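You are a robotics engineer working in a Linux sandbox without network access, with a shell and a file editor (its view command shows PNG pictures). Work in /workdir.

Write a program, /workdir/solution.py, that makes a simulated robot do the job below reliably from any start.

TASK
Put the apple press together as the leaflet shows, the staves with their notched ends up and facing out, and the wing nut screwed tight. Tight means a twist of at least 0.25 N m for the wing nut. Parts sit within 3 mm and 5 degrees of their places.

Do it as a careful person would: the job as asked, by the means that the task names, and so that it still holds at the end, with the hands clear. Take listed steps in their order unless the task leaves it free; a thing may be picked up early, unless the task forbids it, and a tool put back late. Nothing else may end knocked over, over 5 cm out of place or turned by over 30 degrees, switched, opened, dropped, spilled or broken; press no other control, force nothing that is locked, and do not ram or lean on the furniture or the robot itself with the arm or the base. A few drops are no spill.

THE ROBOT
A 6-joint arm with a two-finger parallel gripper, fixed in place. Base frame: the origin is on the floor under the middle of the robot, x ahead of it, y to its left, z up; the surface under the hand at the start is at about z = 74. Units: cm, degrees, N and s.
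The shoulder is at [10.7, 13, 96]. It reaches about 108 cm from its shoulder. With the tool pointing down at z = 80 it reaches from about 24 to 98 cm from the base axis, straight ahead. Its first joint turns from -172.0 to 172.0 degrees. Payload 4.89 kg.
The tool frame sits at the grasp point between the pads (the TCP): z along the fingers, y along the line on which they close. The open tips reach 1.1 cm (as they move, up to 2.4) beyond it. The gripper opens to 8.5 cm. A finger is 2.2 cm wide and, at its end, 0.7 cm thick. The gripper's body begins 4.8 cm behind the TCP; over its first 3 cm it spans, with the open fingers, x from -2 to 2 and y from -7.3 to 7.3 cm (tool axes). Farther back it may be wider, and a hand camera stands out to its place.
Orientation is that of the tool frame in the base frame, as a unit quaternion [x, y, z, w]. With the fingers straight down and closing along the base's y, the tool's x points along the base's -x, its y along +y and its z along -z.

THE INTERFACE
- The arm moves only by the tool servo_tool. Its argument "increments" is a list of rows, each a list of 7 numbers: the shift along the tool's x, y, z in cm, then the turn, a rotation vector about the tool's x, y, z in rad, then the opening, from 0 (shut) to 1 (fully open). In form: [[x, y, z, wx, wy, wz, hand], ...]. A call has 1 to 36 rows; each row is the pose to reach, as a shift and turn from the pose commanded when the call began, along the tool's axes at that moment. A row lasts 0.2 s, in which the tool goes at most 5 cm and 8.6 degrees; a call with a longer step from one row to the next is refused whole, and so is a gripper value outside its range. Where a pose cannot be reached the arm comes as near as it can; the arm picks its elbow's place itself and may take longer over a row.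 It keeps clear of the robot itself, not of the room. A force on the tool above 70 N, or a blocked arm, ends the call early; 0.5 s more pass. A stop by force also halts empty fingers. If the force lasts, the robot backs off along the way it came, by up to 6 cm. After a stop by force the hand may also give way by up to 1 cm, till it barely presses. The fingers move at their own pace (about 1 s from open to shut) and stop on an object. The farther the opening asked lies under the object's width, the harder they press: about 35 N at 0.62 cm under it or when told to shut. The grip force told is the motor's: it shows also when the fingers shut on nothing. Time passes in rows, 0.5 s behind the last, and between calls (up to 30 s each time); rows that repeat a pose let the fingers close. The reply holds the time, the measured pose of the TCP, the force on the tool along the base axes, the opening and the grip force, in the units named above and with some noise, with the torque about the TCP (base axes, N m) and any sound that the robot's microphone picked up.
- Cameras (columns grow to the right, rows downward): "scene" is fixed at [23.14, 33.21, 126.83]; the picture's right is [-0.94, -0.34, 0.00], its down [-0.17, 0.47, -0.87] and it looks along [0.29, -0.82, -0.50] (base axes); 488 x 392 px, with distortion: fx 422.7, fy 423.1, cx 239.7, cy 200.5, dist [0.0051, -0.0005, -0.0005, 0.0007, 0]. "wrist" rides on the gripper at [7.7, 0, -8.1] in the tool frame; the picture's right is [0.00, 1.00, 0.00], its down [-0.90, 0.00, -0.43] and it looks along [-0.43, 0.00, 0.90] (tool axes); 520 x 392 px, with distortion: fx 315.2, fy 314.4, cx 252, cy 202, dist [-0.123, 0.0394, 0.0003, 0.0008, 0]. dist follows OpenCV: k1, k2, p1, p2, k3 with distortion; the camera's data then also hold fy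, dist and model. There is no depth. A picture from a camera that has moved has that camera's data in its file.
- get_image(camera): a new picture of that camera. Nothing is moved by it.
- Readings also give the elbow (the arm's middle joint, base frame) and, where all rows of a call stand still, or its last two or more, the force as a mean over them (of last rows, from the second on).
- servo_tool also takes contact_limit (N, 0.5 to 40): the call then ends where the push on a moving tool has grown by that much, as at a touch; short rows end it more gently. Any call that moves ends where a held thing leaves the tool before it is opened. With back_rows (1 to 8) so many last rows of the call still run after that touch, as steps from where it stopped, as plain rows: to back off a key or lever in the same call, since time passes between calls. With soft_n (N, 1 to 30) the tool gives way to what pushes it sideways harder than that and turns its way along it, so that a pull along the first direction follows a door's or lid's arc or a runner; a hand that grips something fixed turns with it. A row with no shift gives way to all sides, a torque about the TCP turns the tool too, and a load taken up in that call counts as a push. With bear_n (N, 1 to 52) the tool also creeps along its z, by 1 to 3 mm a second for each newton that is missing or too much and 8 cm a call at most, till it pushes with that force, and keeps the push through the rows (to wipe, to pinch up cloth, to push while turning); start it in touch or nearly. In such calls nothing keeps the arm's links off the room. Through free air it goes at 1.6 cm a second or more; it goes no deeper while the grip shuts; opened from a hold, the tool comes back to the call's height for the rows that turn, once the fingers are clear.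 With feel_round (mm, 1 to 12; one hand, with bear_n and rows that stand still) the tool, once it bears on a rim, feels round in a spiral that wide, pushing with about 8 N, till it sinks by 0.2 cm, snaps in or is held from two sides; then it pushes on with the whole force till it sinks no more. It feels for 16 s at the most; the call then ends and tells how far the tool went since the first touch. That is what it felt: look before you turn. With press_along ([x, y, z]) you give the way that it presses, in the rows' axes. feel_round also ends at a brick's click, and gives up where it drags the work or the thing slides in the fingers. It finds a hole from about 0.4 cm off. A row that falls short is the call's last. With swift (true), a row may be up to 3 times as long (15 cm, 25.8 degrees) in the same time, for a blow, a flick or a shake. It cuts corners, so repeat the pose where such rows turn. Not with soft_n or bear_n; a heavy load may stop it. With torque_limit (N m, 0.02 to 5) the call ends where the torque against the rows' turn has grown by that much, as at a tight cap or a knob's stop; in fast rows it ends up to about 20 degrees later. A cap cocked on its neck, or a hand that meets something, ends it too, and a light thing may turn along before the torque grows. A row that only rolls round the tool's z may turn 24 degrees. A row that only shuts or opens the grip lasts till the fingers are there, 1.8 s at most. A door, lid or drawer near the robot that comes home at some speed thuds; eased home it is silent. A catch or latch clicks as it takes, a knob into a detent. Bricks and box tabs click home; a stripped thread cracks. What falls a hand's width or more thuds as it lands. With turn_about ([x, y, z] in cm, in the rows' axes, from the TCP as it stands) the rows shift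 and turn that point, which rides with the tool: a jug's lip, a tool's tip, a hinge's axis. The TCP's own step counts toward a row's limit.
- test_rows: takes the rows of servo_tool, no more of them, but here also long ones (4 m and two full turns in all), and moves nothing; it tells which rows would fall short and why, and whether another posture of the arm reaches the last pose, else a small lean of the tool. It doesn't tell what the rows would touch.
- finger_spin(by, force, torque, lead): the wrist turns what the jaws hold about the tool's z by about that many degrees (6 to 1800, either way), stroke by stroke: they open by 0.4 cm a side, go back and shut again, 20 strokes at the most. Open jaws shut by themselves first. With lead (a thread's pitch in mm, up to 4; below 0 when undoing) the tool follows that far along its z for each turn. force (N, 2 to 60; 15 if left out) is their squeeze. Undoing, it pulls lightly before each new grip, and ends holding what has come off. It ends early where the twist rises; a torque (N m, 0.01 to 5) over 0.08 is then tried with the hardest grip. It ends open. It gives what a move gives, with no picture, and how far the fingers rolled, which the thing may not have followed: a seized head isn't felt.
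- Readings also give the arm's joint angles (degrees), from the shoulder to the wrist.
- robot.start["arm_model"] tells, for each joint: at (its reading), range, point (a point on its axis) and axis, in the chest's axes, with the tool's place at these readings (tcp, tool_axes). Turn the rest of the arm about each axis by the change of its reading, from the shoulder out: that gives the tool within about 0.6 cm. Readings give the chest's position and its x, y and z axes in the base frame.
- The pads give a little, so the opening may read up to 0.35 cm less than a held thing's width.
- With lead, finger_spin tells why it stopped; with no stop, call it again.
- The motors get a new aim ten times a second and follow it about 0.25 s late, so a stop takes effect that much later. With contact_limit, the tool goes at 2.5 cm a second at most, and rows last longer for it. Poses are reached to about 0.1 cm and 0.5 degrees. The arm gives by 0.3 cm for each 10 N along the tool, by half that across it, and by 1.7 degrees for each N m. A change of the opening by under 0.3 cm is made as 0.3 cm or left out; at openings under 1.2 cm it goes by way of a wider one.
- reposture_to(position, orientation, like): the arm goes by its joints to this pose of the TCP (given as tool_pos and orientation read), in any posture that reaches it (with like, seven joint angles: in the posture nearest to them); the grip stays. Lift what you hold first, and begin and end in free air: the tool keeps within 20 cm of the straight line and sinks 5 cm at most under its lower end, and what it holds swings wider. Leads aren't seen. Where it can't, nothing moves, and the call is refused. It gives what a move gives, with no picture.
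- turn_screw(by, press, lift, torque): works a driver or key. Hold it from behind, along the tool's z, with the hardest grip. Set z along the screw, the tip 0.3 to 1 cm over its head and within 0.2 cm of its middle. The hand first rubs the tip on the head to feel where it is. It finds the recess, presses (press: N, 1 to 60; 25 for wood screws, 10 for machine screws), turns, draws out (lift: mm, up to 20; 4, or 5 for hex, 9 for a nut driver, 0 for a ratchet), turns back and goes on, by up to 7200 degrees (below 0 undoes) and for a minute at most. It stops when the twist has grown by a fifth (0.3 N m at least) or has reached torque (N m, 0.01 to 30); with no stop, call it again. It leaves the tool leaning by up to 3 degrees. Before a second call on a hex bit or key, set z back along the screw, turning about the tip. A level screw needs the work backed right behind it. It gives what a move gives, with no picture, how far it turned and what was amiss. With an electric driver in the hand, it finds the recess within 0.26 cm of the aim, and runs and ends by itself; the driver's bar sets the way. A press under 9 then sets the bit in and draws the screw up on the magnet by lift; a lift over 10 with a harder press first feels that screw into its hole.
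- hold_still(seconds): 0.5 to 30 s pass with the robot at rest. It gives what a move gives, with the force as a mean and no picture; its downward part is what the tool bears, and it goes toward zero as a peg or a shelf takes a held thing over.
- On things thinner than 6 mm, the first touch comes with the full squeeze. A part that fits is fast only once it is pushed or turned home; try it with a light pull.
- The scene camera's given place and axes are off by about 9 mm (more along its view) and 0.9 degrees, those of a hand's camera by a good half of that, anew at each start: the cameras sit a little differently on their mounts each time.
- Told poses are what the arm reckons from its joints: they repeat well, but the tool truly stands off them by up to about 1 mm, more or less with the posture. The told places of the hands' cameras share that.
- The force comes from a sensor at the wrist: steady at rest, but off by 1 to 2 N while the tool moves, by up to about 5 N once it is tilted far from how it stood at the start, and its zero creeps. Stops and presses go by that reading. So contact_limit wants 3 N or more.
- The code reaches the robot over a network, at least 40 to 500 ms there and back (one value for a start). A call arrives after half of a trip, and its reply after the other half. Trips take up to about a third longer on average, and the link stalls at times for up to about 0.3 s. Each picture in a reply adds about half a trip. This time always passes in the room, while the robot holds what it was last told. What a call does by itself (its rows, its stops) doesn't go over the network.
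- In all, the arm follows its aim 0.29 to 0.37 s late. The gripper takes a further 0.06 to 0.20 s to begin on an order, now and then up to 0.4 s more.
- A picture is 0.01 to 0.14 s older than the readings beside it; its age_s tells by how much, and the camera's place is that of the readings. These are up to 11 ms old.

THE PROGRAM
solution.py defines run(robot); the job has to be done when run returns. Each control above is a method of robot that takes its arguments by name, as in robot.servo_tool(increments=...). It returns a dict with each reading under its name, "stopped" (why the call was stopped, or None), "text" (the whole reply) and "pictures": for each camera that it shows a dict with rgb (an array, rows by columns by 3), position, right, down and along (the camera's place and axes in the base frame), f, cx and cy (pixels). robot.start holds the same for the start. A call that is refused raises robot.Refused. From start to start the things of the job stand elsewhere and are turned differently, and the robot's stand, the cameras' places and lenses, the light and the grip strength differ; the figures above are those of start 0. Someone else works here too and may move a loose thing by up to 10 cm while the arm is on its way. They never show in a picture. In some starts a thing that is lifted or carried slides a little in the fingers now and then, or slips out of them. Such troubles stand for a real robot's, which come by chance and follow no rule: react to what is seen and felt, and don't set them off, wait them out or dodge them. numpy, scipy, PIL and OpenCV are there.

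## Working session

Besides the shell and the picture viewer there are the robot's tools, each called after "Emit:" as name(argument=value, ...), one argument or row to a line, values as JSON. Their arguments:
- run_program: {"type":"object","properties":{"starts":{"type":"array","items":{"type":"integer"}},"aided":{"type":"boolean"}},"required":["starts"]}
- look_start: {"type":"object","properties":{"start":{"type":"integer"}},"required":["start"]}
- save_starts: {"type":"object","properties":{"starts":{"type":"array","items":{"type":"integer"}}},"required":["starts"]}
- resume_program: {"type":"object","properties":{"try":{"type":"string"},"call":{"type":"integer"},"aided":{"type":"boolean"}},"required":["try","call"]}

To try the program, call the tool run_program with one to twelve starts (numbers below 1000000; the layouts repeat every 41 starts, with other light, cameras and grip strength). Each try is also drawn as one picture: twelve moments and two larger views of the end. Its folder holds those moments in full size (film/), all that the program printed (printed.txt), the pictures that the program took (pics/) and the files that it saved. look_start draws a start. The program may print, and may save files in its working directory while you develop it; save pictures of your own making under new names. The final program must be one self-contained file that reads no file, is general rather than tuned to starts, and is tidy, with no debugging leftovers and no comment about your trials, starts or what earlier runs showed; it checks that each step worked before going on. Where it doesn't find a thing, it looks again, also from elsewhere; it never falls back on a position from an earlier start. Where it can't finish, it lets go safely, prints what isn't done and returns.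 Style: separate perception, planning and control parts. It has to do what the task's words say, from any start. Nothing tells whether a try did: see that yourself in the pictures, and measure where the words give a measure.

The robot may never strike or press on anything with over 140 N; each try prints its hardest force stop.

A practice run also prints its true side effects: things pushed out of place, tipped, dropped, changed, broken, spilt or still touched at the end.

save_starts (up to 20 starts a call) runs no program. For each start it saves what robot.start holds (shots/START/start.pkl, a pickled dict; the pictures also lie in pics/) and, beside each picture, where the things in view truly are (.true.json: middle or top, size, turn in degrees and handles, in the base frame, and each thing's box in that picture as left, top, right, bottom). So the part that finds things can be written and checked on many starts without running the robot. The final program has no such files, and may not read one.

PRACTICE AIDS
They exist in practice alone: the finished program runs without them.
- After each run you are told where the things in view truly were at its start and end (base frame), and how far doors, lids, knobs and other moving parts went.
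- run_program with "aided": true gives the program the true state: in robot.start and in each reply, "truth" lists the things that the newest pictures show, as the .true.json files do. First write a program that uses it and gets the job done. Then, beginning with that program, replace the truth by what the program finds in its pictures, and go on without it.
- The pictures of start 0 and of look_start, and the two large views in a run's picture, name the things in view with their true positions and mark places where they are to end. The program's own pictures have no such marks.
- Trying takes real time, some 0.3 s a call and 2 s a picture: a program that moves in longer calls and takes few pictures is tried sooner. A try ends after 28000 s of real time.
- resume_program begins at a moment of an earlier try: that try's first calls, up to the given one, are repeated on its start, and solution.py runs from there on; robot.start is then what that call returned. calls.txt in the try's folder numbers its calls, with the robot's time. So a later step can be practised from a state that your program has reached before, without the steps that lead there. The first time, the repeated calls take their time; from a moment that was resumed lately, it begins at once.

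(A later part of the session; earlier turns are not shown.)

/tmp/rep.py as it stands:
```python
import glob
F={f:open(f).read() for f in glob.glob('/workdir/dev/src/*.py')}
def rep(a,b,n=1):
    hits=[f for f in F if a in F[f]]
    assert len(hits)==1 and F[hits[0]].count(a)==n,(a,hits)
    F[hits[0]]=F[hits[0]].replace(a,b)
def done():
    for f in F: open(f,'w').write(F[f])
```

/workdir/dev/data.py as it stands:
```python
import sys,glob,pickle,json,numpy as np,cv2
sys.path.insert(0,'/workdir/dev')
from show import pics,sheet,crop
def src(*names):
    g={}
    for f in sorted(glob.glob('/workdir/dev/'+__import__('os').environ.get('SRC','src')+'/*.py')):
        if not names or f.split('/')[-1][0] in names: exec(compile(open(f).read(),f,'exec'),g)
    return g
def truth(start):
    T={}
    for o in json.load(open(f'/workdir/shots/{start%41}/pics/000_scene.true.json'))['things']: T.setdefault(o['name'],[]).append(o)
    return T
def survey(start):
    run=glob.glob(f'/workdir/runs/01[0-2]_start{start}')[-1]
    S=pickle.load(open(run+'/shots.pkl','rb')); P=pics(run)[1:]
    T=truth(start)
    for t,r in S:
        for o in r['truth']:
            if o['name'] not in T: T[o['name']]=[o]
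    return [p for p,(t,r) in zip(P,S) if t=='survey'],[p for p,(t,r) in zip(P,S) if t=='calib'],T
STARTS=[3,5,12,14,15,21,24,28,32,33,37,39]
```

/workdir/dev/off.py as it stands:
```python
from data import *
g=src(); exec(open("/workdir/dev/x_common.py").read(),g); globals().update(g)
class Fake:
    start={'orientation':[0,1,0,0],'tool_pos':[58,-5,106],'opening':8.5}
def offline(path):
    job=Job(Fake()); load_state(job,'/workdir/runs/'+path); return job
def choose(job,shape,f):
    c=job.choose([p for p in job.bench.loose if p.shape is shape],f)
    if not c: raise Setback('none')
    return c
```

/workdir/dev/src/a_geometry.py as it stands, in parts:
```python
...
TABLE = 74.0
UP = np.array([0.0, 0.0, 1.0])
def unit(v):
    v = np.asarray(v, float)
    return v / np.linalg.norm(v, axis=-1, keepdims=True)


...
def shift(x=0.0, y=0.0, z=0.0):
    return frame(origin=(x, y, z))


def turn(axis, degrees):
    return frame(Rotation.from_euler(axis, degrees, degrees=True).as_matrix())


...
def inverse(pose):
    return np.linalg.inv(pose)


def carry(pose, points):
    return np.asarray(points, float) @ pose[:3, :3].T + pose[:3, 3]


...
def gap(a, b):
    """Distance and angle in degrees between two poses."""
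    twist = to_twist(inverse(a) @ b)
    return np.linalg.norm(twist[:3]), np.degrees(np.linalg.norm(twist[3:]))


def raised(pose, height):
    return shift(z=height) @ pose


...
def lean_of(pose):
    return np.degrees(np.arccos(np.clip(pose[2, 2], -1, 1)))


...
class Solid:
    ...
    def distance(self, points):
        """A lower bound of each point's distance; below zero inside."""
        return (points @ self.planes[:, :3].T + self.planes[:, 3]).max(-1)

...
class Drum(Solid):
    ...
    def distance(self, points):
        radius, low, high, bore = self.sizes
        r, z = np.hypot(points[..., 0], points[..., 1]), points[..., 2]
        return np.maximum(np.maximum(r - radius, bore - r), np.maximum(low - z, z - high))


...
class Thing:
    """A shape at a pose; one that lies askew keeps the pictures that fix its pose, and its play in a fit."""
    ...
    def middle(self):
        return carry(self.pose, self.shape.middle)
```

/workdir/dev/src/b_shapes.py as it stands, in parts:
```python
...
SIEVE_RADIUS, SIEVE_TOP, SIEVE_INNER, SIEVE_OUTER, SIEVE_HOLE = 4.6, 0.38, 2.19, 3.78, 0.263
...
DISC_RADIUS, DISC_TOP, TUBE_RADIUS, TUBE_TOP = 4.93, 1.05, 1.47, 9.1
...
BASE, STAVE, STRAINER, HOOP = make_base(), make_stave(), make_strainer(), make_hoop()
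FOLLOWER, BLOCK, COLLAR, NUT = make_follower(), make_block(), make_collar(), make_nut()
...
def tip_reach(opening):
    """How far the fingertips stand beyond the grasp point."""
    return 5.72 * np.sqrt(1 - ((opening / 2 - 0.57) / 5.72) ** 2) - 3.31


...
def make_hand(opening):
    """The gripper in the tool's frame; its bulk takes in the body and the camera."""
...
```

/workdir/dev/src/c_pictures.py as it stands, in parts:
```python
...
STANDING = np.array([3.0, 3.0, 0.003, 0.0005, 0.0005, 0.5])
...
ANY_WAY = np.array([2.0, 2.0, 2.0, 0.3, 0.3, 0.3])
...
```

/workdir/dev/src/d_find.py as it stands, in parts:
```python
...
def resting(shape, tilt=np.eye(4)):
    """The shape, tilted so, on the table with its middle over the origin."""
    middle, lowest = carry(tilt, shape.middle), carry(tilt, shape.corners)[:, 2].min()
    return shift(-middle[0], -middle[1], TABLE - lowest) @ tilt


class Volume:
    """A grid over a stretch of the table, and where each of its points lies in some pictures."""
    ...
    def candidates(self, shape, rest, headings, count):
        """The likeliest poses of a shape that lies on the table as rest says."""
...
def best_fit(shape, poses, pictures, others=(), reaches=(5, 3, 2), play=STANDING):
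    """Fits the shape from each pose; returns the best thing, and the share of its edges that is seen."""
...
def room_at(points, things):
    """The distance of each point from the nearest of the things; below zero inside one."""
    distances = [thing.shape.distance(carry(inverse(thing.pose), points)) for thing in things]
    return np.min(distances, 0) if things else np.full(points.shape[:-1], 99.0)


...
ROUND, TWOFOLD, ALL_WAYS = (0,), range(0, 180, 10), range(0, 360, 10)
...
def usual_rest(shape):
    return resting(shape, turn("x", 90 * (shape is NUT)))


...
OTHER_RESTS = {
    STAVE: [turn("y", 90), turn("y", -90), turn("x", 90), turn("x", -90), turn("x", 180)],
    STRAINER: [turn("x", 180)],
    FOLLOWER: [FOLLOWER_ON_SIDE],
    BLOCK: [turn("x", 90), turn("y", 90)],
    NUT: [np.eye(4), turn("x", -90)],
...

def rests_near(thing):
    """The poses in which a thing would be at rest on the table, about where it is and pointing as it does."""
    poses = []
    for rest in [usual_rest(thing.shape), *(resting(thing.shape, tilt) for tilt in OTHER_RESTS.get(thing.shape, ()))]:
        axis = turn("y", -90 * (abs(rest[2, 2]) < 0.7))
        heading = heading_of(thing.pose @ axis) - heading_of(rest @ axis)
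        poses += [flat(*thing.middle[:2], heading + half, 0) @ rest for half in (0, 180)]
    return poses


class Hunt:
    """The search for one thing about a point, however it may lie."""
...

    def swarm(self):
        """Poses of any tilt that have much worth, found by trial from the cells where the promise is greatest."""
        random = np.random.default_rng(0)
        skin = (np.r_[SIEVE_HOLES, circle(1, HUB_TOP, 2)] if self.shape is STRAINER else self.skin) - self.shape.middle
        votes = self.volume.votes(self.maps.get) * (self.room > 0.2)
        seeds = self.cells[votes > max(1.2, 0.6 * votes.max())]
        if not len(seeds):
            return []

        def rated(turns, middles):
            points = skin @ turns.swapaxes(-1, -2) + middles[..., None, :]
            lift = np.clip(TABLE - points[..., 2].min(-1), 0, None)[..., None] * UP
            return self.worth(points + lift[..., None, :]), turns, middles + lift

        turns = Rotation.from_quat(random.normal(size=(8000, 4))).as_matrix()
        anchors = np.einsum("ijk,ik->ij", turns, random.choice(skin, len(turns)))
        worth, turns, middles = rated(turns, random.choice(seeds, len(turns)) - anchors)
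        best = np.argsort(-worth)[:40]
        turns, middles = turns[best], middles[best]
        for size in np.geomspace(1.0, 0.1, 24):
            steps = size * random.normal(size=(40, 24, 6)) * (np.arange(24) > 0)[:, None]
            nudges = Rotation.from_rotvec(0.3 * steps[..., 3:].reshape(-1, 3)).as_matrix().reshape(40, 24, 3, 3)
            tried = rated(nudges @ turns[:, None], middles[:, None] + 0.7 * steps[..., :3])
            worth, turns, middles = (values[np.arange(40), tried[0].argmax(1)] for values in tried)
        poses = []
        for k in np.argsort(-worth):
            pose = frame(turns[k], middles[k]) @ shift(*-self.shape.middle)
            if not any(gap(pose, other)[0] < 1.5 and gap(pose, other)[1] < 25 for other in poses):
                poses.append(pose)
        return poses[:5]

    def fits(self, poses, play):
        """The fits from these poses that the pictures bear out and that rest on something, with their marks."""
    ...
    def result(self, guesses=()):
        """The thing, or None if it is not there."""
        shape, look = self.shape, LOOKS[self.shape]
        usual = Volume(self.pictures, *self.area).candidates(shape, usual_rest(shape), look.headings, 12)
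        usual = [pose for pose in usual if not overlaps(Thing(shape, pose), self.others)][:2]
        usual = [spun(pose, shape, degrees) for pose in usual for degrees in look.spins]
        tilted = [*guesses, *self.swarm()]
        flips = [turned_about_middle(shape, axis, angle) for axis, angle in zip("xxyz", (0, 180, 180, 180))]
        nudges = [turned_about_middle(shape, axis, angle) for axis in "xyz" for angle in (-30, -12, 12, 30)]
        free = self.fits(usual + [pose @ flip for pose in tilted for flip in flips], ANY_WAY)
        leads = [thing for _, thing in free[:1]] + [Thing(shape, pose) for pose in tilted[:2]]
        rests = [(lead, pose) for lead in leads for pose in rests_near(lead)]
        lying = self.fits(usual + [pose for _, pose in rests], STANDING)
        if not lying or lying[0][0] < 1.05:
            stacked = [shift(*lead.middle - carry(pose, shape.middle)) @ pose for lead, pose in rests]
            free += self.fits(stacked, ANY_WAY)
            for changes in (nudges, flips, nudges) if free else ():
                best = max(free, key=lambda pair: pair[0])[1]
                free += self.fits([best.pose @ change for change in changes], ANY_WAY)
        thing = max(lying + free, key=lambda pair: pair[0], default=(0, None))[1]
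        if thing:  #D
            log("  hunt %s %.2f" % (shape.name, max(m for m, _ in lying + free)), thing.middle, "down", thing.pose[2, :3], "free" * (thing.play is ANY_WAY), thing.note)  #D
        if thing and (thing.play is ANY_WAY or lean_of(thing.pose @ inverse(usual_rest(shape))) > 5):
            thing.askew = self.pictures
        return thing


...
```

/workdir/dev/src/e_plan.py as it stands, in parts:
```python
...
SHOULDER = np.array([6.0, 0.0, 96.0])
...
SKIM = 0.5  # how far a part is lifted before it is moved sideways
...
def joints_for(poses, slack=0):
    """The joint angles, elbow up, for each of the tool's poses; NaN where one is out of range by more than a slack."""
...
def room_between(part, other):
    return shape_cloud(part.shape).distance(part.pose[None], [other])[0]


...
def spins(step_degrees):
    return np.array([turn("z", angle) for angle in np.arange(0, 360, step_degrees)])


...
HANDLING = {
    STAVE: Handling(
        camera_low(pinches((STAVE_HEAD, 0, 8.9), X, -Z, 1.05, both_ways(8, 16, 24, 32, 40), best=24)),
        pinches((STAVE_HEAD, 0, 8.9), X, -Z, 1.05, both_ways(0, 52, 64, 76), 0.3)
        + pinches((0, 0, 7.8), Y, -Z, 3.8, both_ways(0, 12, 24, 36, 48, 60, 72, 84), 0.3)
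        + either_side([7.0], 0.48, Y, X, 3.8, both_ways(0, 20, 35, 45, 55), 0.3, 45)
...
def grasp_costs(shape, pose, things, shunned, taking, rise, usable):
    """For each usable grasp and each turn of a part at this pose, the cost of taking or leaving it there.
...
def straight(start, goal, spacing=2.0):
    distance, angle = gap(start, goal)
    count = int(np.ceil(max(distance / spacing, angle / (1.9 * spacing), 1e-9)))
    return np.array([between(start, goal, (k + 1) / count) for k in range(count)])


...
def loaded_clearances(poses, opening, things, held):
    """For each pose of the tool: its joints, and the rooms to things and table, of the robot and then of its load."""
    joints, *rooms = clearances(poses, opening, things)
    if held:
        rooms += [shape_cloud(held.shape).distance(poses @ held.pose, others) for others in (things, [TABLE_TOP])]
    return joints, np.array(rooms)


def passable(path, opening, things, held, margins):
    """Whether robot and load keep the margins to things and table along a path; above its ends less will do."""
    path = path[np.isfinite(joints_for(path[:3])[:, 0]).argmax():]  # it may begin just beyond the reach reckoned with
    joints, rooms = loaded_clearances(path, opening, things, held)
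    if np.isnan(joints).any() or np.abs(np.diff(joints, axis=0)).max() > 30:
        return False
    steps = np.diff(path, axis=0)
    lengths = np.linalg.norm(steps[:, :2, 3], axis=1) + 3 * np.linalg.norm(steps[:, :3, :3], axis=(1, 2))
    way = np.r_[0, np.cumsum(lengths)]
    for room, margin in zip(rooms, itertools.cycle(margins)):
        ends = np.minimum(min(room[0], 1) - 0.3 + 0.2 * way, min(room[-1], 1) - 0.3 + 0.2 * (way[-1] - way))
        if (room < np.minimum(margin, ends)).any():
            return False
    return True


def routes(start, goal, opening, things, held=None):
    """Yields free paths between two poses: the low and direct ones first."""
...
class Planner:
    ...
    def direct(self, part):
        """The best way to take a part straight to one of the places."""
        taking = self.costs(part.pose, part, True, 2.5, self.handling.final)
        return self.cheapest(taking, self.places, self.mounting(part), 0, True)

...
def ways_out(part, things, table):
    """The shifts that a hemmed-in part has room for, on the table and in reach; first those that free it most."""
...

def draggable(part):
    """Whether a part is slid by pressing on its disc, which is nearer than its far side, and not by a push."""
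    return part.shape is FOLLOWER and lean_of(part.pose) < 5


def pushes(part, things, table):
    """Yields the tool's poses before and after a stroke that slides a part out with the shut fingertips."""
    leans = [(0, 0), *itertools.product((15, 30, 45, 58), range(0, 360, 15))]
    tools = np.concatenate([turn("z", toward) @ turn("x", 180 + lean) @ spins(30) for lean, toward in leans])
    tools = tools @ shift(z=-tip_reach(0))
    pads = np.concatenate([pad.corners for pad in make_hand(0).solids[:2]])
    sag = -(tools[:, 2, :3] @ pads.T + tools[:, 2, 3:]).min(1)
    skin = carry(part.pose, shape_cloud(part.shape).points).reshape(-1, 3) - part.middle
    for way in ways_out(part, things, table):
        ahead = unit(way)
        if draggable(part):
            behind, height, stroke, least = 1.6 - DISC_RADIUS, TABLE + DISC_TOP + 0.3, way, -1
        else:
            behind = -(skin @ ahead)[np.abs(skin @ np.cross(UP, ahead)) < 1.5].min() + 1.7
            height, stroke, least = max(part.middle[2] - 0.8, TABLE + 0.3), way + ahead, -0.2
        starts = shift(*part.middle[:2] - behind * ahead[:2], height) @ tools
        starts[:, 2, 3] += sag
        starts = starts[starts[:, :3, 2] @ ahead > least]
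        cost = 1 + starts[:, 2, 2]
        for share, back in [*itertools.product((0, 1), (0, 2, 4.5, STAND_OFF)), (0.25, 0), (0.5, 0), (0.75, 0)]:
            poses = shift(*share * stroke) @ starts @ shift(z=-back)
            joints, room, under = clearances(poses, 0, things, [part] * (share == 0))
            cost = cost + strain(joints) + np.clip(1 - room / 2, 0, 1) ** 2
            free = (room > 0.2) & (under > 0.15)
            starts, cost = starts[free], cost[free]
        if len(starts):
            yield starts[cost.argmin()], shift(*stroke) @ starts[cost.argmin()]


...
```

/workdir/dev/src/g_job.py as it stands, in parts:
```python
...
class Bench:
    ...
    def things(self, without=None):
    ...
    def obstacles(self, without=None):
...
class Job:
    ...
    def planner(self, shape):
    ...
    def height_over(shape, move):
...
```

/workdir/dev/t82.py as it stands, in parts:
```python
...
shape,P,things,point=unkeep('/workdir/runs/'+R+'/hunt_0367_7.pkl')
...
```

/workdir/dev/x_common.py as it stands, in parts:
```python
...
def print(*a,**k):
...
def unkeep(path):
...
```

View /workdir/v/a.png

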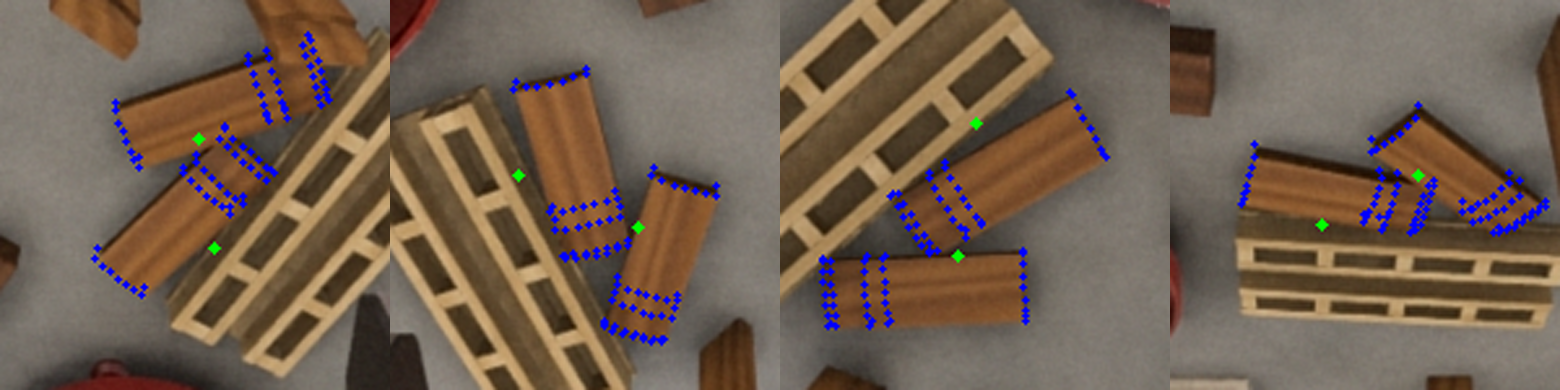

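```bash
cd /workdir/dev; ls ../runs/083_start67/*.pkl | tr '\n' ' '; cat > t85.py <<'E'
from off import *
import re
st=sorted(glob.glob('/workdir/runs/083_start67/state_*.pkl'),key=lambda f:int(re.findall(r'\d+',f)[-1]))[-1]
job=offline(st[len('/workdir/runs/'):]); b=job.bench
f=[p for p in b.loose if p.shape is FOLLOWER][0]
print(f.middle, job.planner(FOLLOWER).direct(f).cost)
f.pose=shift(2.6,-6.1,0)@f.pose
print(f.middle,np.linalg.norm((f.middle-SHOULDER)[:2]),b.table.distance(f.middle))
every=np.ones(len(HANDLING[FOLLOWER].grasps),bool)
for name,th in (('all',b.obstacles(f)),('things',b.things(f)),('base',[b.base]),('none',[])):
    print(name,grasp_costs(FOLLOWER,f.pose,th,(),True,2.5,every).min(), len(ways_out(f,th,b.table)), next(pushes(f,th,b.table),None) is not None)
print([(o.shape.name,round(room_between(f,o),1)) for o in b.things(f) if room_between(f,o)<4], room_at(f.middle[None],b.clutter))
print(DISC_RADIUS,DISC_TOP,FOLLOWER.radius)
E
python3 t85.py; grep -n "FOLLOWER = " -B3 -A6 src/b_shapes.py; grep -n "def make_hand" -A22 src/b_shapes.py
```

```text
../runs/083_start67/held_0095_1.pkl ../runs/083_start67/held_0144_2.pkl ../runs/083_start67/held_0195_3.pkl ../runs/083_start67/held_0241_4.pkl ../runs/083_start67/held_0280_5.pkl ../runs/083_start67/held_0317_6.pkl ../runs/083_start67/held_0370_7.pkl ../runs/083_start67/held_0422_8.pkl ../runs/083_start67/held_0456_9.pkl ../runs/083_start67/held_0507_10.pkl ../runs/083_start67/hunt_0548_11.pkl ../runs/083_start67/state_107.pkl ../runs/083_start67/state_133.pkl ../runs/083_start67/state_157.pkl ../runs/083_start67/state_178.pkl ../runs/083_start67/state_206.pkl ../runs/083_start67/state_234.pkl ../runs/083_start67/state_256.pkl ../runs/083_start67/state_280.pkl ../runs/083_start67/state_37.pkl ../runs/083_start67/state_57.pkl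 ../runs/083_start67/state_82.pkl [ 89.8  -67.03  78.55] 3.57603348044253
[ 92.4  -73.13  78.55] 113.19230409063282 -24.099828573848683
all inf 24 False
things inf 24 False
base inf 24 False
none inf 24 False
[] [11.61]
4.93 1.05 6.708755473260298
150:def make_hand(opening):
151-    """The gripper in the tool's frame; its bulk takes in the body and the camera."""
152-    h, tip = opening / 2, tip_reach(opening)
153-    knuckle = np.radians(46.0 * (1 - opening / WIDEST))
154-    elbow = (3.06 + 3.17 * np.cos(knuckle - 0.12), -8.3 + 3.17 * np.sin(knuckle - 0.12))
155-
156-    def link(side, a, b, half_x, thick):
157-        ring = circle(thick, count=8)[:, :2]
158-        return Solid([(x, side * y, z) for y, z in np.r_[ring + a, ring + b] for x in (-half_x, half_x)])
159-
160-    pads = [box((-1.1, 1.1), (side * h, side * (h + 0.72)), (tip - 3.75, tip)) for side in (1, -1)]
161-    rest = []
162-    for side in (1, -1):
163-        rest += [box((-0.8, 0.8), (side * (h + 0.7), side * (h + 1.4)), (tip - 4.5, tip - 0.8)),
164-                 link(side, (h + 0.75, tip - 4.45), (h + 2.55, tip - 5.1), 1.35, 0.62),
165-                 link(side, (h + 2.55, tip - 5.1), elbow, 1.2, 0.7),
166-                 link(side, (3.06, -8.3), elbow, 1.2, 0.7),
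167-                 link(side, (1.32, -7.7), (h + 0.75, tip - 4.45), 1.95, 0.6)]
168-    rest.append(box((-2, 2), (-4.3, 4.3), (-9.6, -6.5)))
169-    behind = [Drum(3.9, -15, -9.5), box((-5.4, -3), (-1.5, 1.5), (-12.8, -8.2)), box((3, 8), (-1.3, 1.3), (-13, -10.3)),
170-              Solid(carry(shift(8.2, 0, -10.3) @ turn("y", -25.5), box(*[(-1.5, 1.5)] * 3).corners))]
171-    return Shape("hand", "iron", pads + rest, bulk=pads + rest + behind)
172-
```

View /workdir/runs/083_start67/film.png

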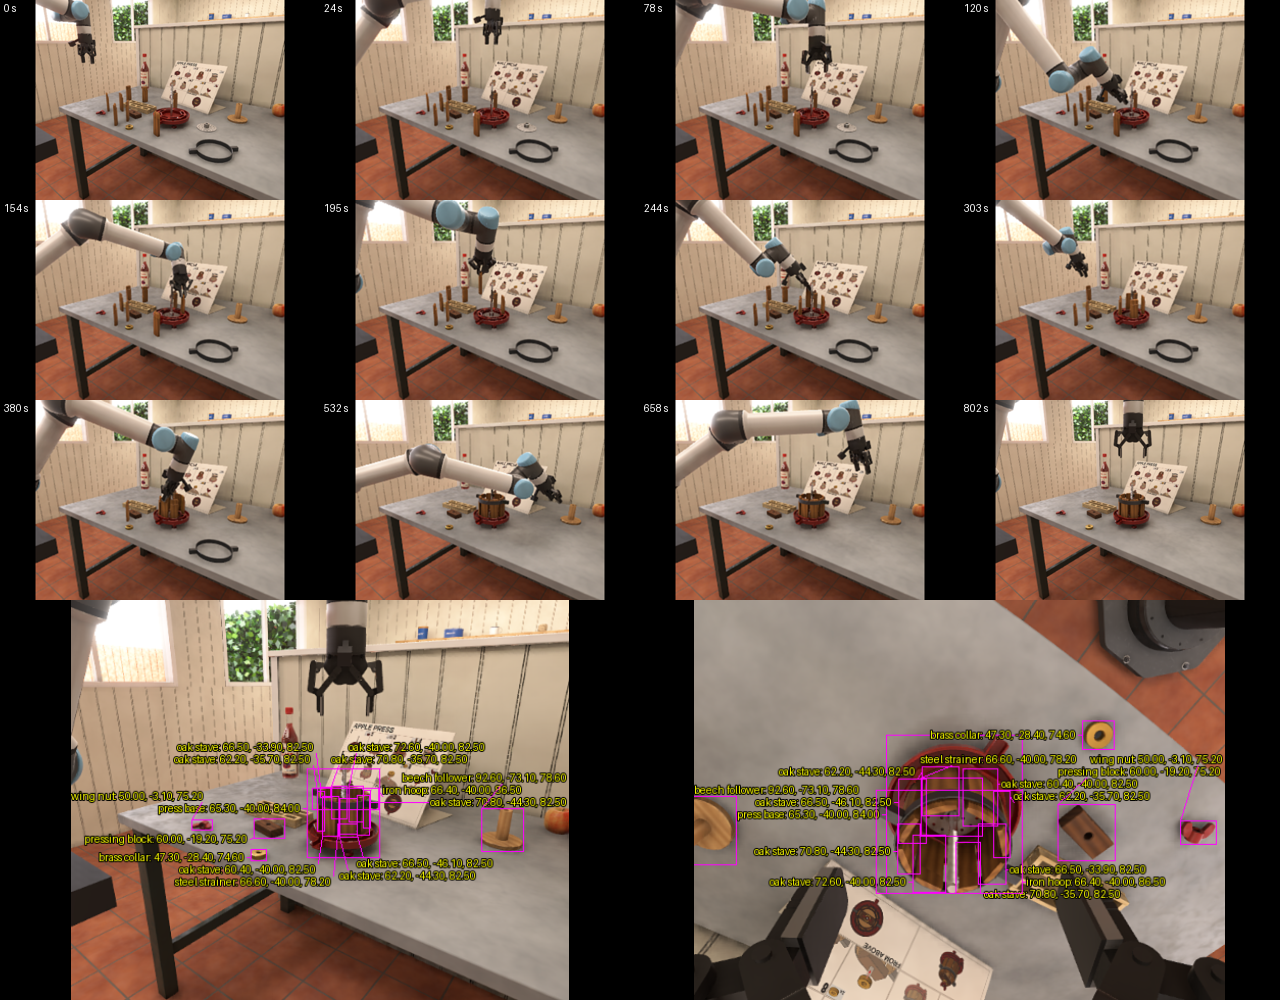

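```bash
cd /workdir; grep -h "is not where it was" runs/0[3-8]*/printed.txt | sort | uniq -c | sort -rn; ls -d runs/0[3-8]* | wc -l; grep -l "follower is not where" runs/*/printed.txt; grep -n "70\|force" runs/083_start3003/calls.txt | grep -i "force" | head -5 | cut -c1-250; grep -n "nudge" -B22 -A8 runs/083_start3003/log.txt | grep -v support | cut -c1-200
```

```text
     17 Setback: the strainer is not where it was
     11 Setback: the follower is not where it was
      9 Setback: the stave is not where it was
      9 Setback: the base is not where it was
      7 Setback: the wing nut is not where it was
      5 Setback: the block is not where it was
      4 Setback: the hoop is not where it was
      1 Setback: the collar is not where it was
192
runs/025_start14/printed.txt
runs/028_start25/printed.txt
runs/034_start44/printed.txt
runs/047_start80/printed.txt
runs/052_start234567/printed.txt
runs/052_start76/printed.txt
runs/059_start697030/printed.txt
runs/069_start94/printed.txt
runs/077_start57/printed.txt
runs/077_start67/printed.txt
runs/078_start67/printed.txt
runs/079_start67/printed.txt
runs/083_start67/printed.txt
1-base 0.91
2-STATE 34 t 41.7
3-strainer [  3.62 -81.05  75.15] cost 2.0 True lean 38
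4-  confirm 1.00 [ 0.02  0.    0.   -0.    0.    0.07]
5-  confirm 0.02 [ 0.  0.  0. -0.  0.  0.]
6-Setback: the strainer is not where it was
7-   at [  4.55 -74.86  84.24] t 83.2  [0.7, -1.2, -0.1] 4.84 
10-  hunt strainer 1.22 [  9.96 -74.28  75.15] down [0. 0. 1.]  1.00 0.48 0.11
11-  found strainer off 0.15
12-strainer [  9.96 -74.28  75.15] cost 2.0 True lean 38
13-strainer [  9.96 -74.28  75.15] cost 3.0 True lean 50
14-strainer [  9.96 -74.28  75.15] cost 3.6 True lean 38
15-strainer [  9.96 -74.28  75.15] cost 4.0 True lean 38
16-strainer [  9.96 -74.28  75.15] cost 4.1 True lean 50
17-strainer [  9.96 -74.28  75.15] cost 5.6 True lean 38
18:NOTE nudge strainer [  9.96 -74.28  75.15] [-7.78 -7.78  0.  ] [ 0. -0. -1.]
19-   pushed [ 1.66  1.64 -0.    0.   -0.   -0.  ] t 176.1 stopped in row 20: the force on the tool passed its limit at 70 N (the readings are from after the stop); the commanded pose is now the measu
22-  hunt strainer 1.23 [  6.09 -77.2   75.15] down [ 0. -0.  1.]  1.00 0.48 0.11
23-  found strainer off 0.12
24-strainer [  6.09 -77.2   75.15] cost 2.0 True lean 38
25-  confirm 1.00 [ 0.05 -0.    0.   -0.    0.    0.04]
26-  confirm 0.99 [-0.   -0.    0.   -0.    0.   -0.06]
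```

```bash
cd /workdir; sed -n 19p runs/083_start3003/log.txt; awk '$0 ~ /17[0-9]\.[0-9] s|16[0-9]\.[0-9] s/' runs/083_start3003/calls.txt | cut -c1-250 | head; sed -n 50,64p runs/083_start3003/calls.txt | cut -c1-200; cd dev; cat > t86.py <<'E'
from off import *
job=offline('083_start3003/state_34.pkl'); b=job.bench
s=[p for p in b.loose if p.shape is STRAINER][0]; s.pose=shift(6.34,6.77,0)@s.pose; print(s.middle)
print([(o.shape.name,round(room_between(s,o),2)) for o in b.obstacles(s) if room_between(s,o)<4])
mv=job.planner(STRAINER).direct(s); held=Thing(STRAINER,inverse(mv.hold)); goal=raised(mv.target,job.height_over(STRAINER,mv))@mv.hold
start=raised(s.pose,SKIM)@mv.hold
print('route',next(routes(start,goal,mv.grasp.width,b.obstacles(s),held),None) is not None)
P=np.array([raised(start,h) for h in np.arange(0,26,1.0)])
j,r=loaded_clearances(P,mv.grasp.width,b.obstacles(s),held); print(r.round(1))
for st,en in itertools.islice(pushes(s,b.obstacles(s),b.table),1):
    P=straight(st,en,1.0); j,r=loaded_clearances(P,0,b.obstacles(s),None); print(st,r.round(1),j.round(0))
E
python3 t86.py; SRC=src_v10 python3 t86.py | head -4
```

```text
   pushed [ 1.66  1.64 -0.    0.   -0.   -0.  ] t 176.1 stopped in row 20: the force on the tool passed its limit at 70 N (the readings are from after the stop); the commanded pose is now the measured one [-0.1, -0.3, -0.4] 0.0 
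57 161.3 s test_rows
58 166.1 s servo_tool
59 167.3 s servo_tool
60 171.7 s servo_tool
61 176.1 s servo_tool
62 177.9 s servo_tool
63 178.0 s test_rows
50 97.5 s servo_tool
51 97.6 s get_image
52 97.8 s test_rows
53 102.6 s servo_tool
54 105.0 s servo_tool
55 105.0 s get_image
56 137.5 s servo_tool
57 161.3 s test_rows
58 166.1 s servo_tool
59 167.3 s servo_tool
60 171.7 s servo_tool
61 176.1 s servo_tool
62 177.9 s servo_tool
63 178.0 s test_rows
64 183.0 s servo_tool
[  9.96 -74.28  75.15]
[('base', np.float64(1.71))]
route False
[[2.5 2.5 2.6 2.6 2.6 2.9 3.3 3.7 4.  4.  4.  4.  4.  4.  4.  4.  4.  4.  4.  4.  4.  4.  4.  4.  4.  4. ]
 [1.1 2.1 3.1 4.  4.  4.  4.  4.  4.  4.  4.  4.  4.  4.  4.  4.  4.  4.  4.  4.  4.  4.  4.  4.  4.  4. ]
 [1.4 0.7 0.3 0.3 0.4 0.9 1.9 2.9 3.9 4.  4.  4.  4.  4.  4.  4.  4.  4.  4.  4.  4.  4.  4.  4.  4.  4. ]
 [0.5 1.5 2.5 3.5 4.  4.  4.  4.  4.  4.  4.  4.  4.  4.  4.  4.  4.  4.  4.  4.  4.  4.  4.  4.  4.  4. ]]
[[  0.5   -0.87   0.    14.42]
 [ -0.87  -0.5   -0.   -69.82]
 [  0.     0.    -1.    76.73]
 [  0.     0.     0.     1.  ]] [[1.9 1.9 2.  1.9 1.9 2.1 2.1 1.9 1.7 2.  1.8]
 [0.3 0.3 0.3 0.3 0.3 0.3 0.3 0.3 0.3 0.3 0.3]] [[-95.  44.  86. 130.  90. 145.]
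 [-95.  45.  85. 130.  90. 145.]
 [-96.  46.  83. 129.  90. 144.]
 [-96.  47.  82. 128.  90. 144.]
 [-97.  47.  80. 128.  90. 143.]
 [-97.  48.  79. 127.  90. 143.]
 [-98.  49.  77. 126.  90. 142.]
 [-98.  50.  76. 125.  90. 142.]
 [-99.  50.  74. 124.  90. 141.]
 [-99.  51.  73. 124.  90. 141.]
 [-99.  52.  71. 123.  90. 141.]]
[  9.96 -74.28  75.15]
[('base', np.float64(1.71))]
route True
[[2.5 2.6 2.6 2.6 2.9 3.3 3.7 4.  4.  4.  4.  4.  4.  4.  4.  4.  4.  4.  4.  4.  4.  4.  4.  4.  4.  4. ]
```

```bash
cd /workdir/dev; grep -n "SIEVE\|HUB_\|DISC_" src/b_shapes.py; python3 - <<'E'
exec(open('/tmp/rep.py').read())
rep("""    way = np.r_[0, np.cumsum(lengths)]
    for room, margin in zip(rooms, itertools.cycle(margins)):
        ends = np.minimum(min(room[0], 1) - 0.3 + 0.2 * way, min(room[-1], 1) - 0.3 + 0.2 * (way[-1] - way))
        if (room < np.minimum(margin, ends)).any():
""","""    way = np.r_[0, np.cumsum(lengths)]
    ways = np.array([way, way[-1] - way])
    for room, margin in zip(rooms, itertools.cycle(margins)):
        ends = np.minimum(room[[0, -1], None], np.minimum(0.5 + ways, 1)) - 0.3 + 0.2 * ways
        if (room < np.minimum(margin, ends.min(0))).any():
""")
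done()
E
python3 t86.py | head -3; ls t4*.py t5*.py t6*.py | xargs grep -l "Hunt(" | tr '\n' ' '; ls ../runs/*/hunt_*.pkl | wc -l
```

```text
16:SIEVE_RADIUS, SIEVE_TOP, SIEVE_INNER, SIEVE_OUTER, SIEVE_HOLE = 4.6, 0.38, 2.19, 3.78, 0.263
17:SIEVE_HOLES = np.r_[circle(SIEVE_INNER, SIEVE_TOP / 2, 8), circle(SIEVE_OUTER, SIEVE_TOP / 2, 16)]
18:HUB_RADIUS, HUB_TOP, BORE = 1.2, 2.3, 0.665
20:DISC_RADIUS, DISC_TOP, TUBE_RADIUS, TUBE_TOP = 4.93, 1.05, 1.47, 9.1
78:    patches = [dark_patch(circle(SIEVE_HOLE, z, 6, hole), face=face)
79:               for hole in SIEVE_HOLES for z, face in ((SIEVE_TOP, 1), (0, -1))]
80:    patches += [dark_patch(circle(BORE, HUB_TOP, 24)), dark_patch(circle(BORE, 0, 24), face=-1)]
81:    solids = [Drum(SIEVE_RADIUS, 0, SIEVE_TOP), Drum(HUB_RADIUS, 0, HUB_TOP)]
98:    solids = [Drum(DISC_RADIUS, 0, DISC_TOP), Drum(TUBE_RADIUS, 0.5, TUBE_TOP)]
137:FOLLOWER_ON_SIDE = turn("y", 90 + np.degrees(np.arctan2(DISC_RADIUS - TUBE_RADIUS, TUBE_TOP - DISC_TOP)))
[  9.96 -74.28  75.15]
[('base', np.float64(1.71))]
route True
t43.py t46.py t47.py t49.py t50.py t51.py t52.py t54.py t62.py t65.py 1306
```

```bash
cd /workdir/dev; cat > t87.py <<'E'
from off import *
job=offline('083_start67/state_280.pkl'); b=job.bench
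f=[p for p in b.loose if p.shape is FOLLOWER][0]; f.pose=shift(2.6,-6.1,0)@f.pose
out=unit((f.middle-SHOULDER)*[1,1,0]); base=f.pose
pads = np.concatenate([pad.corners for pad in make_hand(0).solids[:2]])
print(tip_reach(0))
for leans in ([(l,t) for l in (58,) for t in range(0,360,15)],[(l,t) for l in range(40,76,2) for t in range(0,360,3)]):
    tools = np.concatenate([turn("z", toward) @ turn("x", 180 + lean) @ spins(30) for lean, toward in leans])@ shift(z=-tip_reach(0))
    P=carry(tools[:,None],pads[None]) if False else pads@tools[:,:3,:3].swapaxes(1,2)+tools[:,None,:3,3]
    sag=-P[...,2].min(1); low=np.array([p[p[:,2]<p[:,2].min()+0.05].mean(0) for p in P])
    for d in np.arange(0.2,-2.5,-0.2):
        # contact point d beyond the disc's near edge
        c=f.middle[:2]-(DISC_RADIUS-d)*out[:2]
        S=shift(*c,TABLE+DISC_TOP)@tools; S[:,2,3]+=sag; S[:,:2,3]-=low[:,:2]
        j=joints_for(S); ok=np.isfinite(j[:,0])
        if ok.any():
            k=np.nonzero(ok)[0][j[ok,2].argmax()]; print('contact inset %.1f'%d,ok.sum(),leans[k//12],k%12*30,j[k].round(0)); break
E
python3 t87.py
```

```text
2.3815287928640054
contact inset 0.2 19 (58, 225) 0 [-48.  96.  10. 164.  88. -92.]
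contact inset 0.2 404 (60, 231) 0 [-50.  95.  13. 167.  81. -95.]
```

```bash
cd /workdir/dev; sed -i 's/np.arange(0.2,-2.5,-0.2)/np.arange(2.0,-2.5,-0.1)/' t87.py; python3 t87.py; grep -n -A12 "nudge follower" ../runs/079_start67/log.txt | grep -v support | cut -c1-220
```

```text
2.3815287928640054
contact inset 0.4 4 (58, 225) 0 [-48.  97.   6. 162.  88. -92.]
contact inset 0.6 8 (60, 231) 0 [-50.  98.   6. 164.  81. -95.]
10:NOTE nudge follower [ 87.7  -72.39  78.55] [-7.07  7.07  0.  ] [ 0.68 -0.18 -0.71]
11-   pushed [ 0.01 -0.02 -0.32  0.06  0.06 -0.05] t 1018.2  [1.3, -1.5, 10.3] 0.0 
12-  hunt follower 1.30 [ 80.07 -65.09  78.55] down [ 0. -0.  1.]  0.97 0.99 0.45
13-  found follower off 0.17
14-follower [ 80.07 -65.09  78.55] cost 1.2 True lean 28
15-  confirm 0.93 [ 0.01 -0.06  0.   -0.    0.   -2.43]
16-  confirm 0.90 [ 0.01  0.02  0.   -0.01 -0.   -4.6 ]
17-   shut t 1053.4  [-0.9, 2.0, 1.1] 3.01 
18-  held 0.87 0.49 0.73 [-0.  0.  0. -0.  0. -0.]
19-  base [-0.09  0.04 -0.1 ]
21-   down [ 0.03  0.   13.7  -0.18  0.01 -0.17] t 1064.1  [-1.9, 1.2, 0.4] 3.01 
22-   down [ 0.02 -0.    0.61 -0.18  0.01 -0.17] t 1071.1  [-1.5, 0.5, 0.6] 3.01 
```

```bash
cd /workdir/dev; grep -n "^STANDING\|^ANY_WAY\|^UNMOVED\|^ON_SPINDLE" src/*.py; grep -n "def carry" -A4 src/a_geometry.py; python3 - <<'E'
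exec(open('/tmp/rep.py').read())
rep('''def rests_near(thing):
    """The poses in which a thing would be at rest on the table, about where it is and pointing as it does."""
    poses = []
    for rest in [usual_rest(thing.shape), *(resting(thing.shape, tilt) for tilt in OTHER_RESTS.get(thing.shape, ()))]:
''','''def all_rests(shape):
    return [usual_rest(shape), *(resting(shape, tilt) for tilt in OTHER_RESTS.get(shape, ()))]


def rests_near(thing):
    """The poses in which a thing would be at rest on the table, about where it is and pointing as it does."""
    poses = []
    for rest in all_rests(thing.shape):
''')
rep('''    def swarm(self):
        """Poses of any tilt that have much worth, found by trial from the cells where the promise is greatest."""
''','''    def swarm(self, at_rest):
        """Poses of much worth, at rest on the table or of any tilt, found by trial where the promise is greatest."""
''')
rep('''        turns = Rotation.from_quat(random.normal(size=(8000, 4))).as_matrix()
        anchors = np.einsum("ijk,ik->ij", turns, random.choice(skin, len(turns)))
        worth, turns, middles = rated(turns, random.choice(seeds, len(turns)) - anchors)
        best = np.argsort(-worth)[:40]
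        turns, middles = turns[best], middles[best]
        for size in np.geomspace(1.0, 0.1, 24):
            steps = size * random.normal(size=(40, 24, 6)) * (np.arange(24) > 0)[:, None]
''','''        rests = [turn("z", heading) @ rest for heading in ALL_WAYS for rest in all_rests(self.shape)]
        rests, play = random.choice(rests, 8000), STANDING > 0.1 * STANDING.max() if at_rest else 1
        turns = rests[:, :3, :3] if at_rest else Rotation.from_quat(random.normal(size=(8000, 4))).as_matrix()
        middles = random.choice(seeds, 8000) - np.einsum("ijk,ik->ij", turns, random.choice(skin, 8000))
        if at_rest:
            middles[:, 2] = rests[:, 2] @ np.r_[self.shape.middle, 1]
        worth, turns, middles = rated(turns, middles)
        best = np.argsort(-worth)[:40]
        turns, middles = turns[best], middles[best]
        for size in np.geomspace(1.0, 0.1, 24):
            steps = size * play * random.normal(size=(40, 24, 6)) * (np.arange(24) > 0)[:, None]
''')
done()
E
```

```text
src/c_pictures.py:247:STANDING = np.array([3.0, 3.0, 0.003, 0.0005, 0.0005, 0.5])
src/c_pictures.py:248:UNMOVED = np.array([0.15, 0.15, 0.003, 0.0005, 0.0005, 0.02])
src/c_pictures.py:249:ON_SPINDLE = np.array([0.1, 0.1, 0.003, 0.0005, 0.0005, 0.2])
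src/c_pictures.py:250:ANY_WAY = np.array([2.0, 2.0, 2.0, 0.3, 0.3, 0.3])
54:def carry(pose, points):
55-    return np.asarray(points, float) @ pose[:3, :3].T + pose[:3, 3]
56-
57-
58-def from_twist(twist):
```

```bash
cd /workdir/dev; python3 - <<'E'
exec(open('/tmp/rep.py').read())
rep('''    def swarm(self, at_rest):
        """Poses of much worth, at rest on the table or of any tilt, found by trial where the promise is greatest."""
''','''    def swarm(self, play):
        """Poses of much worth, STANDING on the table or ANY_WAY, found by trial where the promise is greatest."""
''')
rep('''        rests = [turn("z", heading) @ rest for heading in ALL_WAYS for rest in all_rests(self.shape)]
        rests, play = random.choice(rests, 8000), STANDING > 0.1 * STANDING.max() if at_rest else 1
        turns = rests[:, :3, :3] if at_rest else Rotation.from_quat(random.normal(size=(8000, 4))).as_matrix()
        middles = random.choice(seeds, 8000) - np.einsum("ijk,ik->ij", turns, random.choice(skin, 8000))
        if at_rest:
            middles[:, 2] = rests[:, 2] @ np.r_[self.shape.middle, 1]
''','''        rests = random.choice([turn("z", angle) @ rest for angle in ALL_WAYS for rest in all_rests(self.shape)], 8000)
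        turns = rests[:, :3, :3] if play is STANDING else Rotation.from_quat(random.normal(size=(8000, 4))).as_matrix()
        middles = random.choice(seeds, 8000) - np.einsum("ijk,ik->ij", turns, random.choice(skin, 8000))
        if play is STANDING:
            middles[:, 2] = rests[:, 2] @ np.r_[self.shape.middle, 1]
''')
rep("steps = size * play * random.normal(","steps = size * (play > 0.1) * random.normal(")
rep('''            if not any(gap(pose, other)[0] < 1.5 and gap(pose, other)[1] < 25 for other in poses):
                poses.append(pose)
        return poses[:5]
''','''            if all(self.shape.distance(carry(inverse(other) @ pose, self.skin)).max() > 0.8 for other in poses):
                poses.append(pose)
        return poses[:4]
''')
rep("tilted = [*guesses, *self.swarm()]","tilted = [*guesses, *self.swarm(ANY_WAY), *self.swarm(STANDING)]")
rep('''def draggable(part):
    """Whether a part is slid by pressing on its disc, which is nearer than its far side, and not by a push."""
    return part.shape is FOLLOWER and lean_of(part.pose) < 5
''','''def draggable(part):
    """Whether a part is slid by pressing on its disc, and not by a push."""
    return part.shape in (FOLLOWER, STRAINER) and lean_of(part.pose) < 5
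''')
rep('''    for way in ways_out(part, things, table):
        ahead = unit(way)
        if draggable(part):
            behind, height, stroke, least = 1.6 - DISC_RADIUS, TABLE + DISC_TOP + 0.3, way, -1
        else:
            behind = -(skin @ ahead)[np.abs(skin @ np.cross(UP, ahead)) < 1.5].min() + 1.7
''','''    for berth, way in itertools.product((1.7, 0.9), ways_out(part, things, table)):
        ahead = unit(way)
        if draggable(part):
            radius, top = (DISC_RADIUS, DISC_TOP) if part.shape is FOLLOWER else (SIEVE_RADIUS, SIEVE_TOP)
            behind, height, stroke, least = berth - radius, TABLE + top + 0.3, way, -1
        else:
            behind = berth - (skin @ ahead)[np.abs(skin @ np.cross(UP, ahead)) < 1.5].min()
''')
rep("itertools.product((1.7, 0.9), ways_out","itertools.product((1.6, 0.9), ways_out")
done()
E
python3 t85.py; python3 t82.py | tail -7; python3 t86.py | tail -20
```

```text
[ 89.8  -67.03  78.55] 3.57603348044253
[ 92.4  -73.13  78.55] 113.19230409063282 -24.099828573848683
all inf 24 False
things inf 24 False
base inf 24 False
none inf 24 True
[] [11.61]
4.93 1.05 6.708755473260298
[ 50.65 -36.7   85.37] [('base', array([ 44.6, -62.5,  84. ])), ('strainer', array([ 45.5, -61.8,  78.2])), ('stave', array([ 41.8, -57. ,  82.5])), ('stave', array([ 50.3, -58.1,  82.5])), ('stave', array([ 40.7, -65.5,  82.5])), ('follower', array([ 23. , -90.7,  78.5])), ('block', array([ 39.2, -44.6,  75.2])), ('hoop', array([ 14.5, -70.6,  74.9])), ('collar', array([ 38.5, -35.3,  74.6])), ('wing nut', array([ 62.5, -20.7,  75.2])), ('stave', array([ 77.9, -52.9,  79.5])), ('stave', array([ 61.5, -30.3,  79.5])), ('stave', array([ 53.1, -27.1,  79.5])), ('leaflet', array([ 60.9, -87.7,  87.7])), ('stave holder', array([ 62.1, -45.2,  75.2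]))]
clutter None
none None
[55.8, -38.6, 74.7] [54.58]
[55.3, -45.9, 75.0] [52.32]
[53.5, -40.6, 75.9] [56.44]
route True
[[2.5 2.5 2.6 2.6 2.6 2.9 3.3 3.7 4.  4.  4.  4.  4.  4.  4.  4.  4.  4.  4.  4.  4.  4.  4.  4.  4.  4. ]
 [1.1 2.1 3.1 4.  4.  4.  4.  4.  4.  4.  4.  4.  4.  4.  4.  4.  4.  4.  4.  4.  4.  4.  4.  4.  4.  4. ]
 [1.4 0.7 0.3 0.3 0.4 0.9 1.9 2.9 3.9 4.  4.  4.  4.  4.  4.  4.  4.  4.  4.  4.  4.  4.  4.  4.  4.  4. ]
 [0.5 1.5 2.5 3.5 4.  4.  4.  4.  4.  4.  4.  4.  4.  4.  4.  4.  4.  4.  4.  4.  4.  4.  4.  4.  4.  4. ]]
[[ -0.87   0.5    0.     7.84]
 [  0.5    0.87  -0.   -76.4 ]
 [ -0.    -0.    -1.    77.06]
 [  0.     0.     0.     1.  ]] [[2.3 2.9 3.1 3.3 3.8 4.  4.  4.  4.  4.  4. ]
 [0.7 0.7 0.7 0.7 0.7 0.7 0.7 0.7 0.7 0.7 0.7]] [[ -99.   51.   72.  123.   90.  -69.]
 [-100.   52.   71.  122.   90.  -70.]
 [-100.   53.   69.  122.   90.  -70.]
 [-100.   53.   67.  121.   90.  -70.]
 [-101.   54.   66.  120.   90.  -71.]
 [-101.   55.   64.  119.   90.  -71.]
 [-101.   56.   62.  118.   90.  -71.]
 [-102.   57.   60.  117.   90.  -72.]
 [-102.   58.   58.  116.   90.  -72.]
 [-102.   59.   56.  115.   90.  -72.]
 [-103.   60.   54.  114.   90.  -73.]]
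```

```bash
cd /workdir/dev; cat > t83.py <<'E'
from off import *
R='083_start8008'
shape,P,things,point=unkeep('/workdir/runs/'+R+'/hunt_0367_7.pkl')
h=Hunt(shape,P,things,point,[])
def pts(p): return carry(p,0.9*h.skin+0.1*shape.middle)
votes = h.volume.votes(h.maps.get) * (h.room > 0.2); seeds=h.cells[votes > max(1.2, 0.6 * votes.max())]; print(votes.max(),len(seeds),seeds.min(0),seeds.max(0))
for play in (ANY_WAY,STANDING):
  t0=time.time(); S=h.swarm(play); print('%.1fs'%(time.time()-t0))
  for p in S:
    t,sh=best_fit(shape,[p],P,things,(6,4,3,2),ANY_WAY)
    print('swarm',carry(p,shape.middle),p[:3,2],p[:3,0],'%.2f'%h.worth(pts(p)),'->',t.middle,'%.2f %.2f'%(sh,h.worth(pts(t.pose))))
E
sed -i '1a import time' t83.py; python3 t83.py
```

```text
4.0 731 [ 49.05 -47.1   74.4 ] [ 62.65 -35.1   85.6 ]
0.8s
swarm [ 54.5  -41.16  75.71] [-0.57 -0.82 -0.03] [-0.64  0.48 -0.6 ] 0.95 -> [ 54.28 -41.61  76.04] 0.12 0.86
swarm [ 56.06 -39.75  76.02] [0.62 0.78 0.  ] [ 0.72 -0.57  0.4 ] 0.92 -> [ 55.78 -39.89  76.01] 0.10 0.89
swarm [ 55.06 -40.04  75.83] [ 0.55  0.83 -0.  ] [ 0.59 -0.39  0.71] 0.93 -> [ 55.23 -40.35  75.21] 0.14 0.94
swarm [ 54.51 -40.84  75.85] [0.59 0.81 0.  ] [ 0.58 -0.43  0.69] 0.92 -> [ 54.51 -40.8   76.17] 0.13 0.89
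0.8s
swarm [ 55.78 -40.31  75.88] [-0.6 -0.8  0. ] [-0.8  0.6  0. ] 0.93 -> [ 56.2  -39.96  75.08] 0.16 0.96
swarm [ 54.52 -40.95  75.88] [-0.57 -0.82  0.  ] [ 0.82 -0.57  0.  ] 0.92 -> [ 54.52 -41.21  75.69] 0.21 0.84
swarm [ 55.33 -40.39  75.88] [-0.57 -0.82  0.  ] [ 0.82 -0.57  0.  ] 0.92 -> [ 55.35 -39.89  76.18] 0.16 0.87
swarm [ 55.99 -39.2   75.88] [0.62 0.78 0.  ] [-0.78  0.62  0.  ] 0.90 -> [ 56.06 -39.08  75.56] 0.14 0.92
```

```bash
cd /workdir/dev; python3 - <<'E'
exec(open('/tmp/rep.py').read())
import re
old=open('src_v10/d_find.py').read(); f='/workdir/dev/src/d_find.py'
a=old[old.index('    def swarm(self)'):old.index('        poses = []\n        for k in np.argsort(-worth)')]
s=F[f]; F[f]=s[:s.index('    def swarm(self')]+a+s[s.index('        poses = []\n        for k in np.argsort(-worth)'):]
rep("        return poses[:4]\n","        return poses[:5]\n")
rep('''        usual = Volume(self.pictures, *self.area).candidates(shape, usual_rest(shape), look.headings, 12)
''','''        volume = Volume(self.pictures, *self.area)
        usual = volume.candidates(shape, usual_rest(shape), look.headings, 12)
''')
rep('''        tilted = [*guesses, *self.swarm(ANY_WAY), *self.swarm(STANDING)]
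''','''        level = [pose for rest in all_rests(shape)[1:] for pose in volume.candidates(shape, rest, TWOFOLD, 12)]
        level.sort(key=lambda pose: -self.worth(carry(pose, self.skin)))
        tilted = [*guesses, *self.swarm(), *(thing.pose for _, thing in self.fits(level[:16], ANY_WAY)[:2])]
''')
done()
E
cat > t83.py <<'E'
import time
from off import *
R='083_start8008'
for n in sorted(glob.glob('/workdir/runs/'+R+'/hunt_*.pkl'))[2:22:2]:
    shape,P,things,point=unkeep(n); t0=time.time(); print(n[-16:],point.round())
    for k in range(2):
        r=Hunt(shape,P,things,point,[]).result([])
        if not r: break
        things=things+[r]
    print('%.0fs'%(time.time()-t0))
E
python3 t83.py
```

```text
/hunt_0367_7.pkl [ 51. -37.  85.]
  hunt stave 1.07 [ 57.48 -36.64  74.7 ] down [-1.  0. -0.]  0.79 0.91 0.07
  hunt stave 1.03 [ 53.92 -43.15  74.86] down [0.99 0.16 0.  ] free 0.85 0.90 -0.04
22s
hunt_0405_10.pkl [ 51. -37.  85.]
  hunt stave 1.11 [ 57.49 -36.7   74.7 ] down [1. 0. 0.]  0.83 0.91 0.07
  hunt stave 1.11 [ 53.78 -43.11  74.7 ] down [-1. -0.  0.]  0.83 0.88 0.07
18s
hunt_0450_11.pkl [ 79. -37.  85.]
  hunt stave 1.11 [ 57.55 -36.64  74.7 ] down [-1.  0.  0.]  0.86 0.74 0.07
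  hunt stave 1.11 [ 53.86 -43.14  74.7 ] down [1. 0. 0.]  0.85 0.80 0.07
19s
hunt_0492_13.pkl [ 65. -12.  85.]
  hunt stave 1.04 [ 57.52 -36.82  74.7 ] down [ 1. -0.  0.]  0.82 0.63 0.07
  hunt stave 1.06 [ 53.79 -43.18  74.7 ] down [-1. -0.  0.]  0.84 0.60 0.07
20s
hunt_0532_15.pkl [ 37. -61.  85.]
  hunt stave 1.09 [ 57.61 -36.57  74.7 ] down [ 1. -0.  0.]  0.83 0.77 0.07
  hunt stave 1.03 [ 54.06 -43.24  74.7 ] down [ 1.  0. -0.]  0.76 0.86 -0.07
22s
hunt_0579_17.pkl [ 65. -61.  85.]
  hunt stave 1.14 [ 57.53 -36.72  74.7 ] down [-1.  0. -0.]  0.87 0.88 0.07
  hunt stave 1.06 [ 53.83 -43.16  74.7 ] down [-1. -0. -0.]  0.81 0.77 0.07
18s
hunt_0607_19.pkl [107. -37.  85.]
2s
hunt_0632_21.pkl [  2. -65.  85.]
5s
hunt_0669_23.pkl [ 23. -85.  85.]
  hunt stave 0.64 [  40.03 -120.81   79.04] down [-0.42 -0.47 -0.78] free 0.58 0.42 0.72
18s
hunt_0692_25.pkl [ 23. -85.  85.]
  hunt stave 0.64 [  40.03 -120.81   79.04] down [-0.42 -0.47 -0.78] free 0.58 0.42 0.72
18s
```

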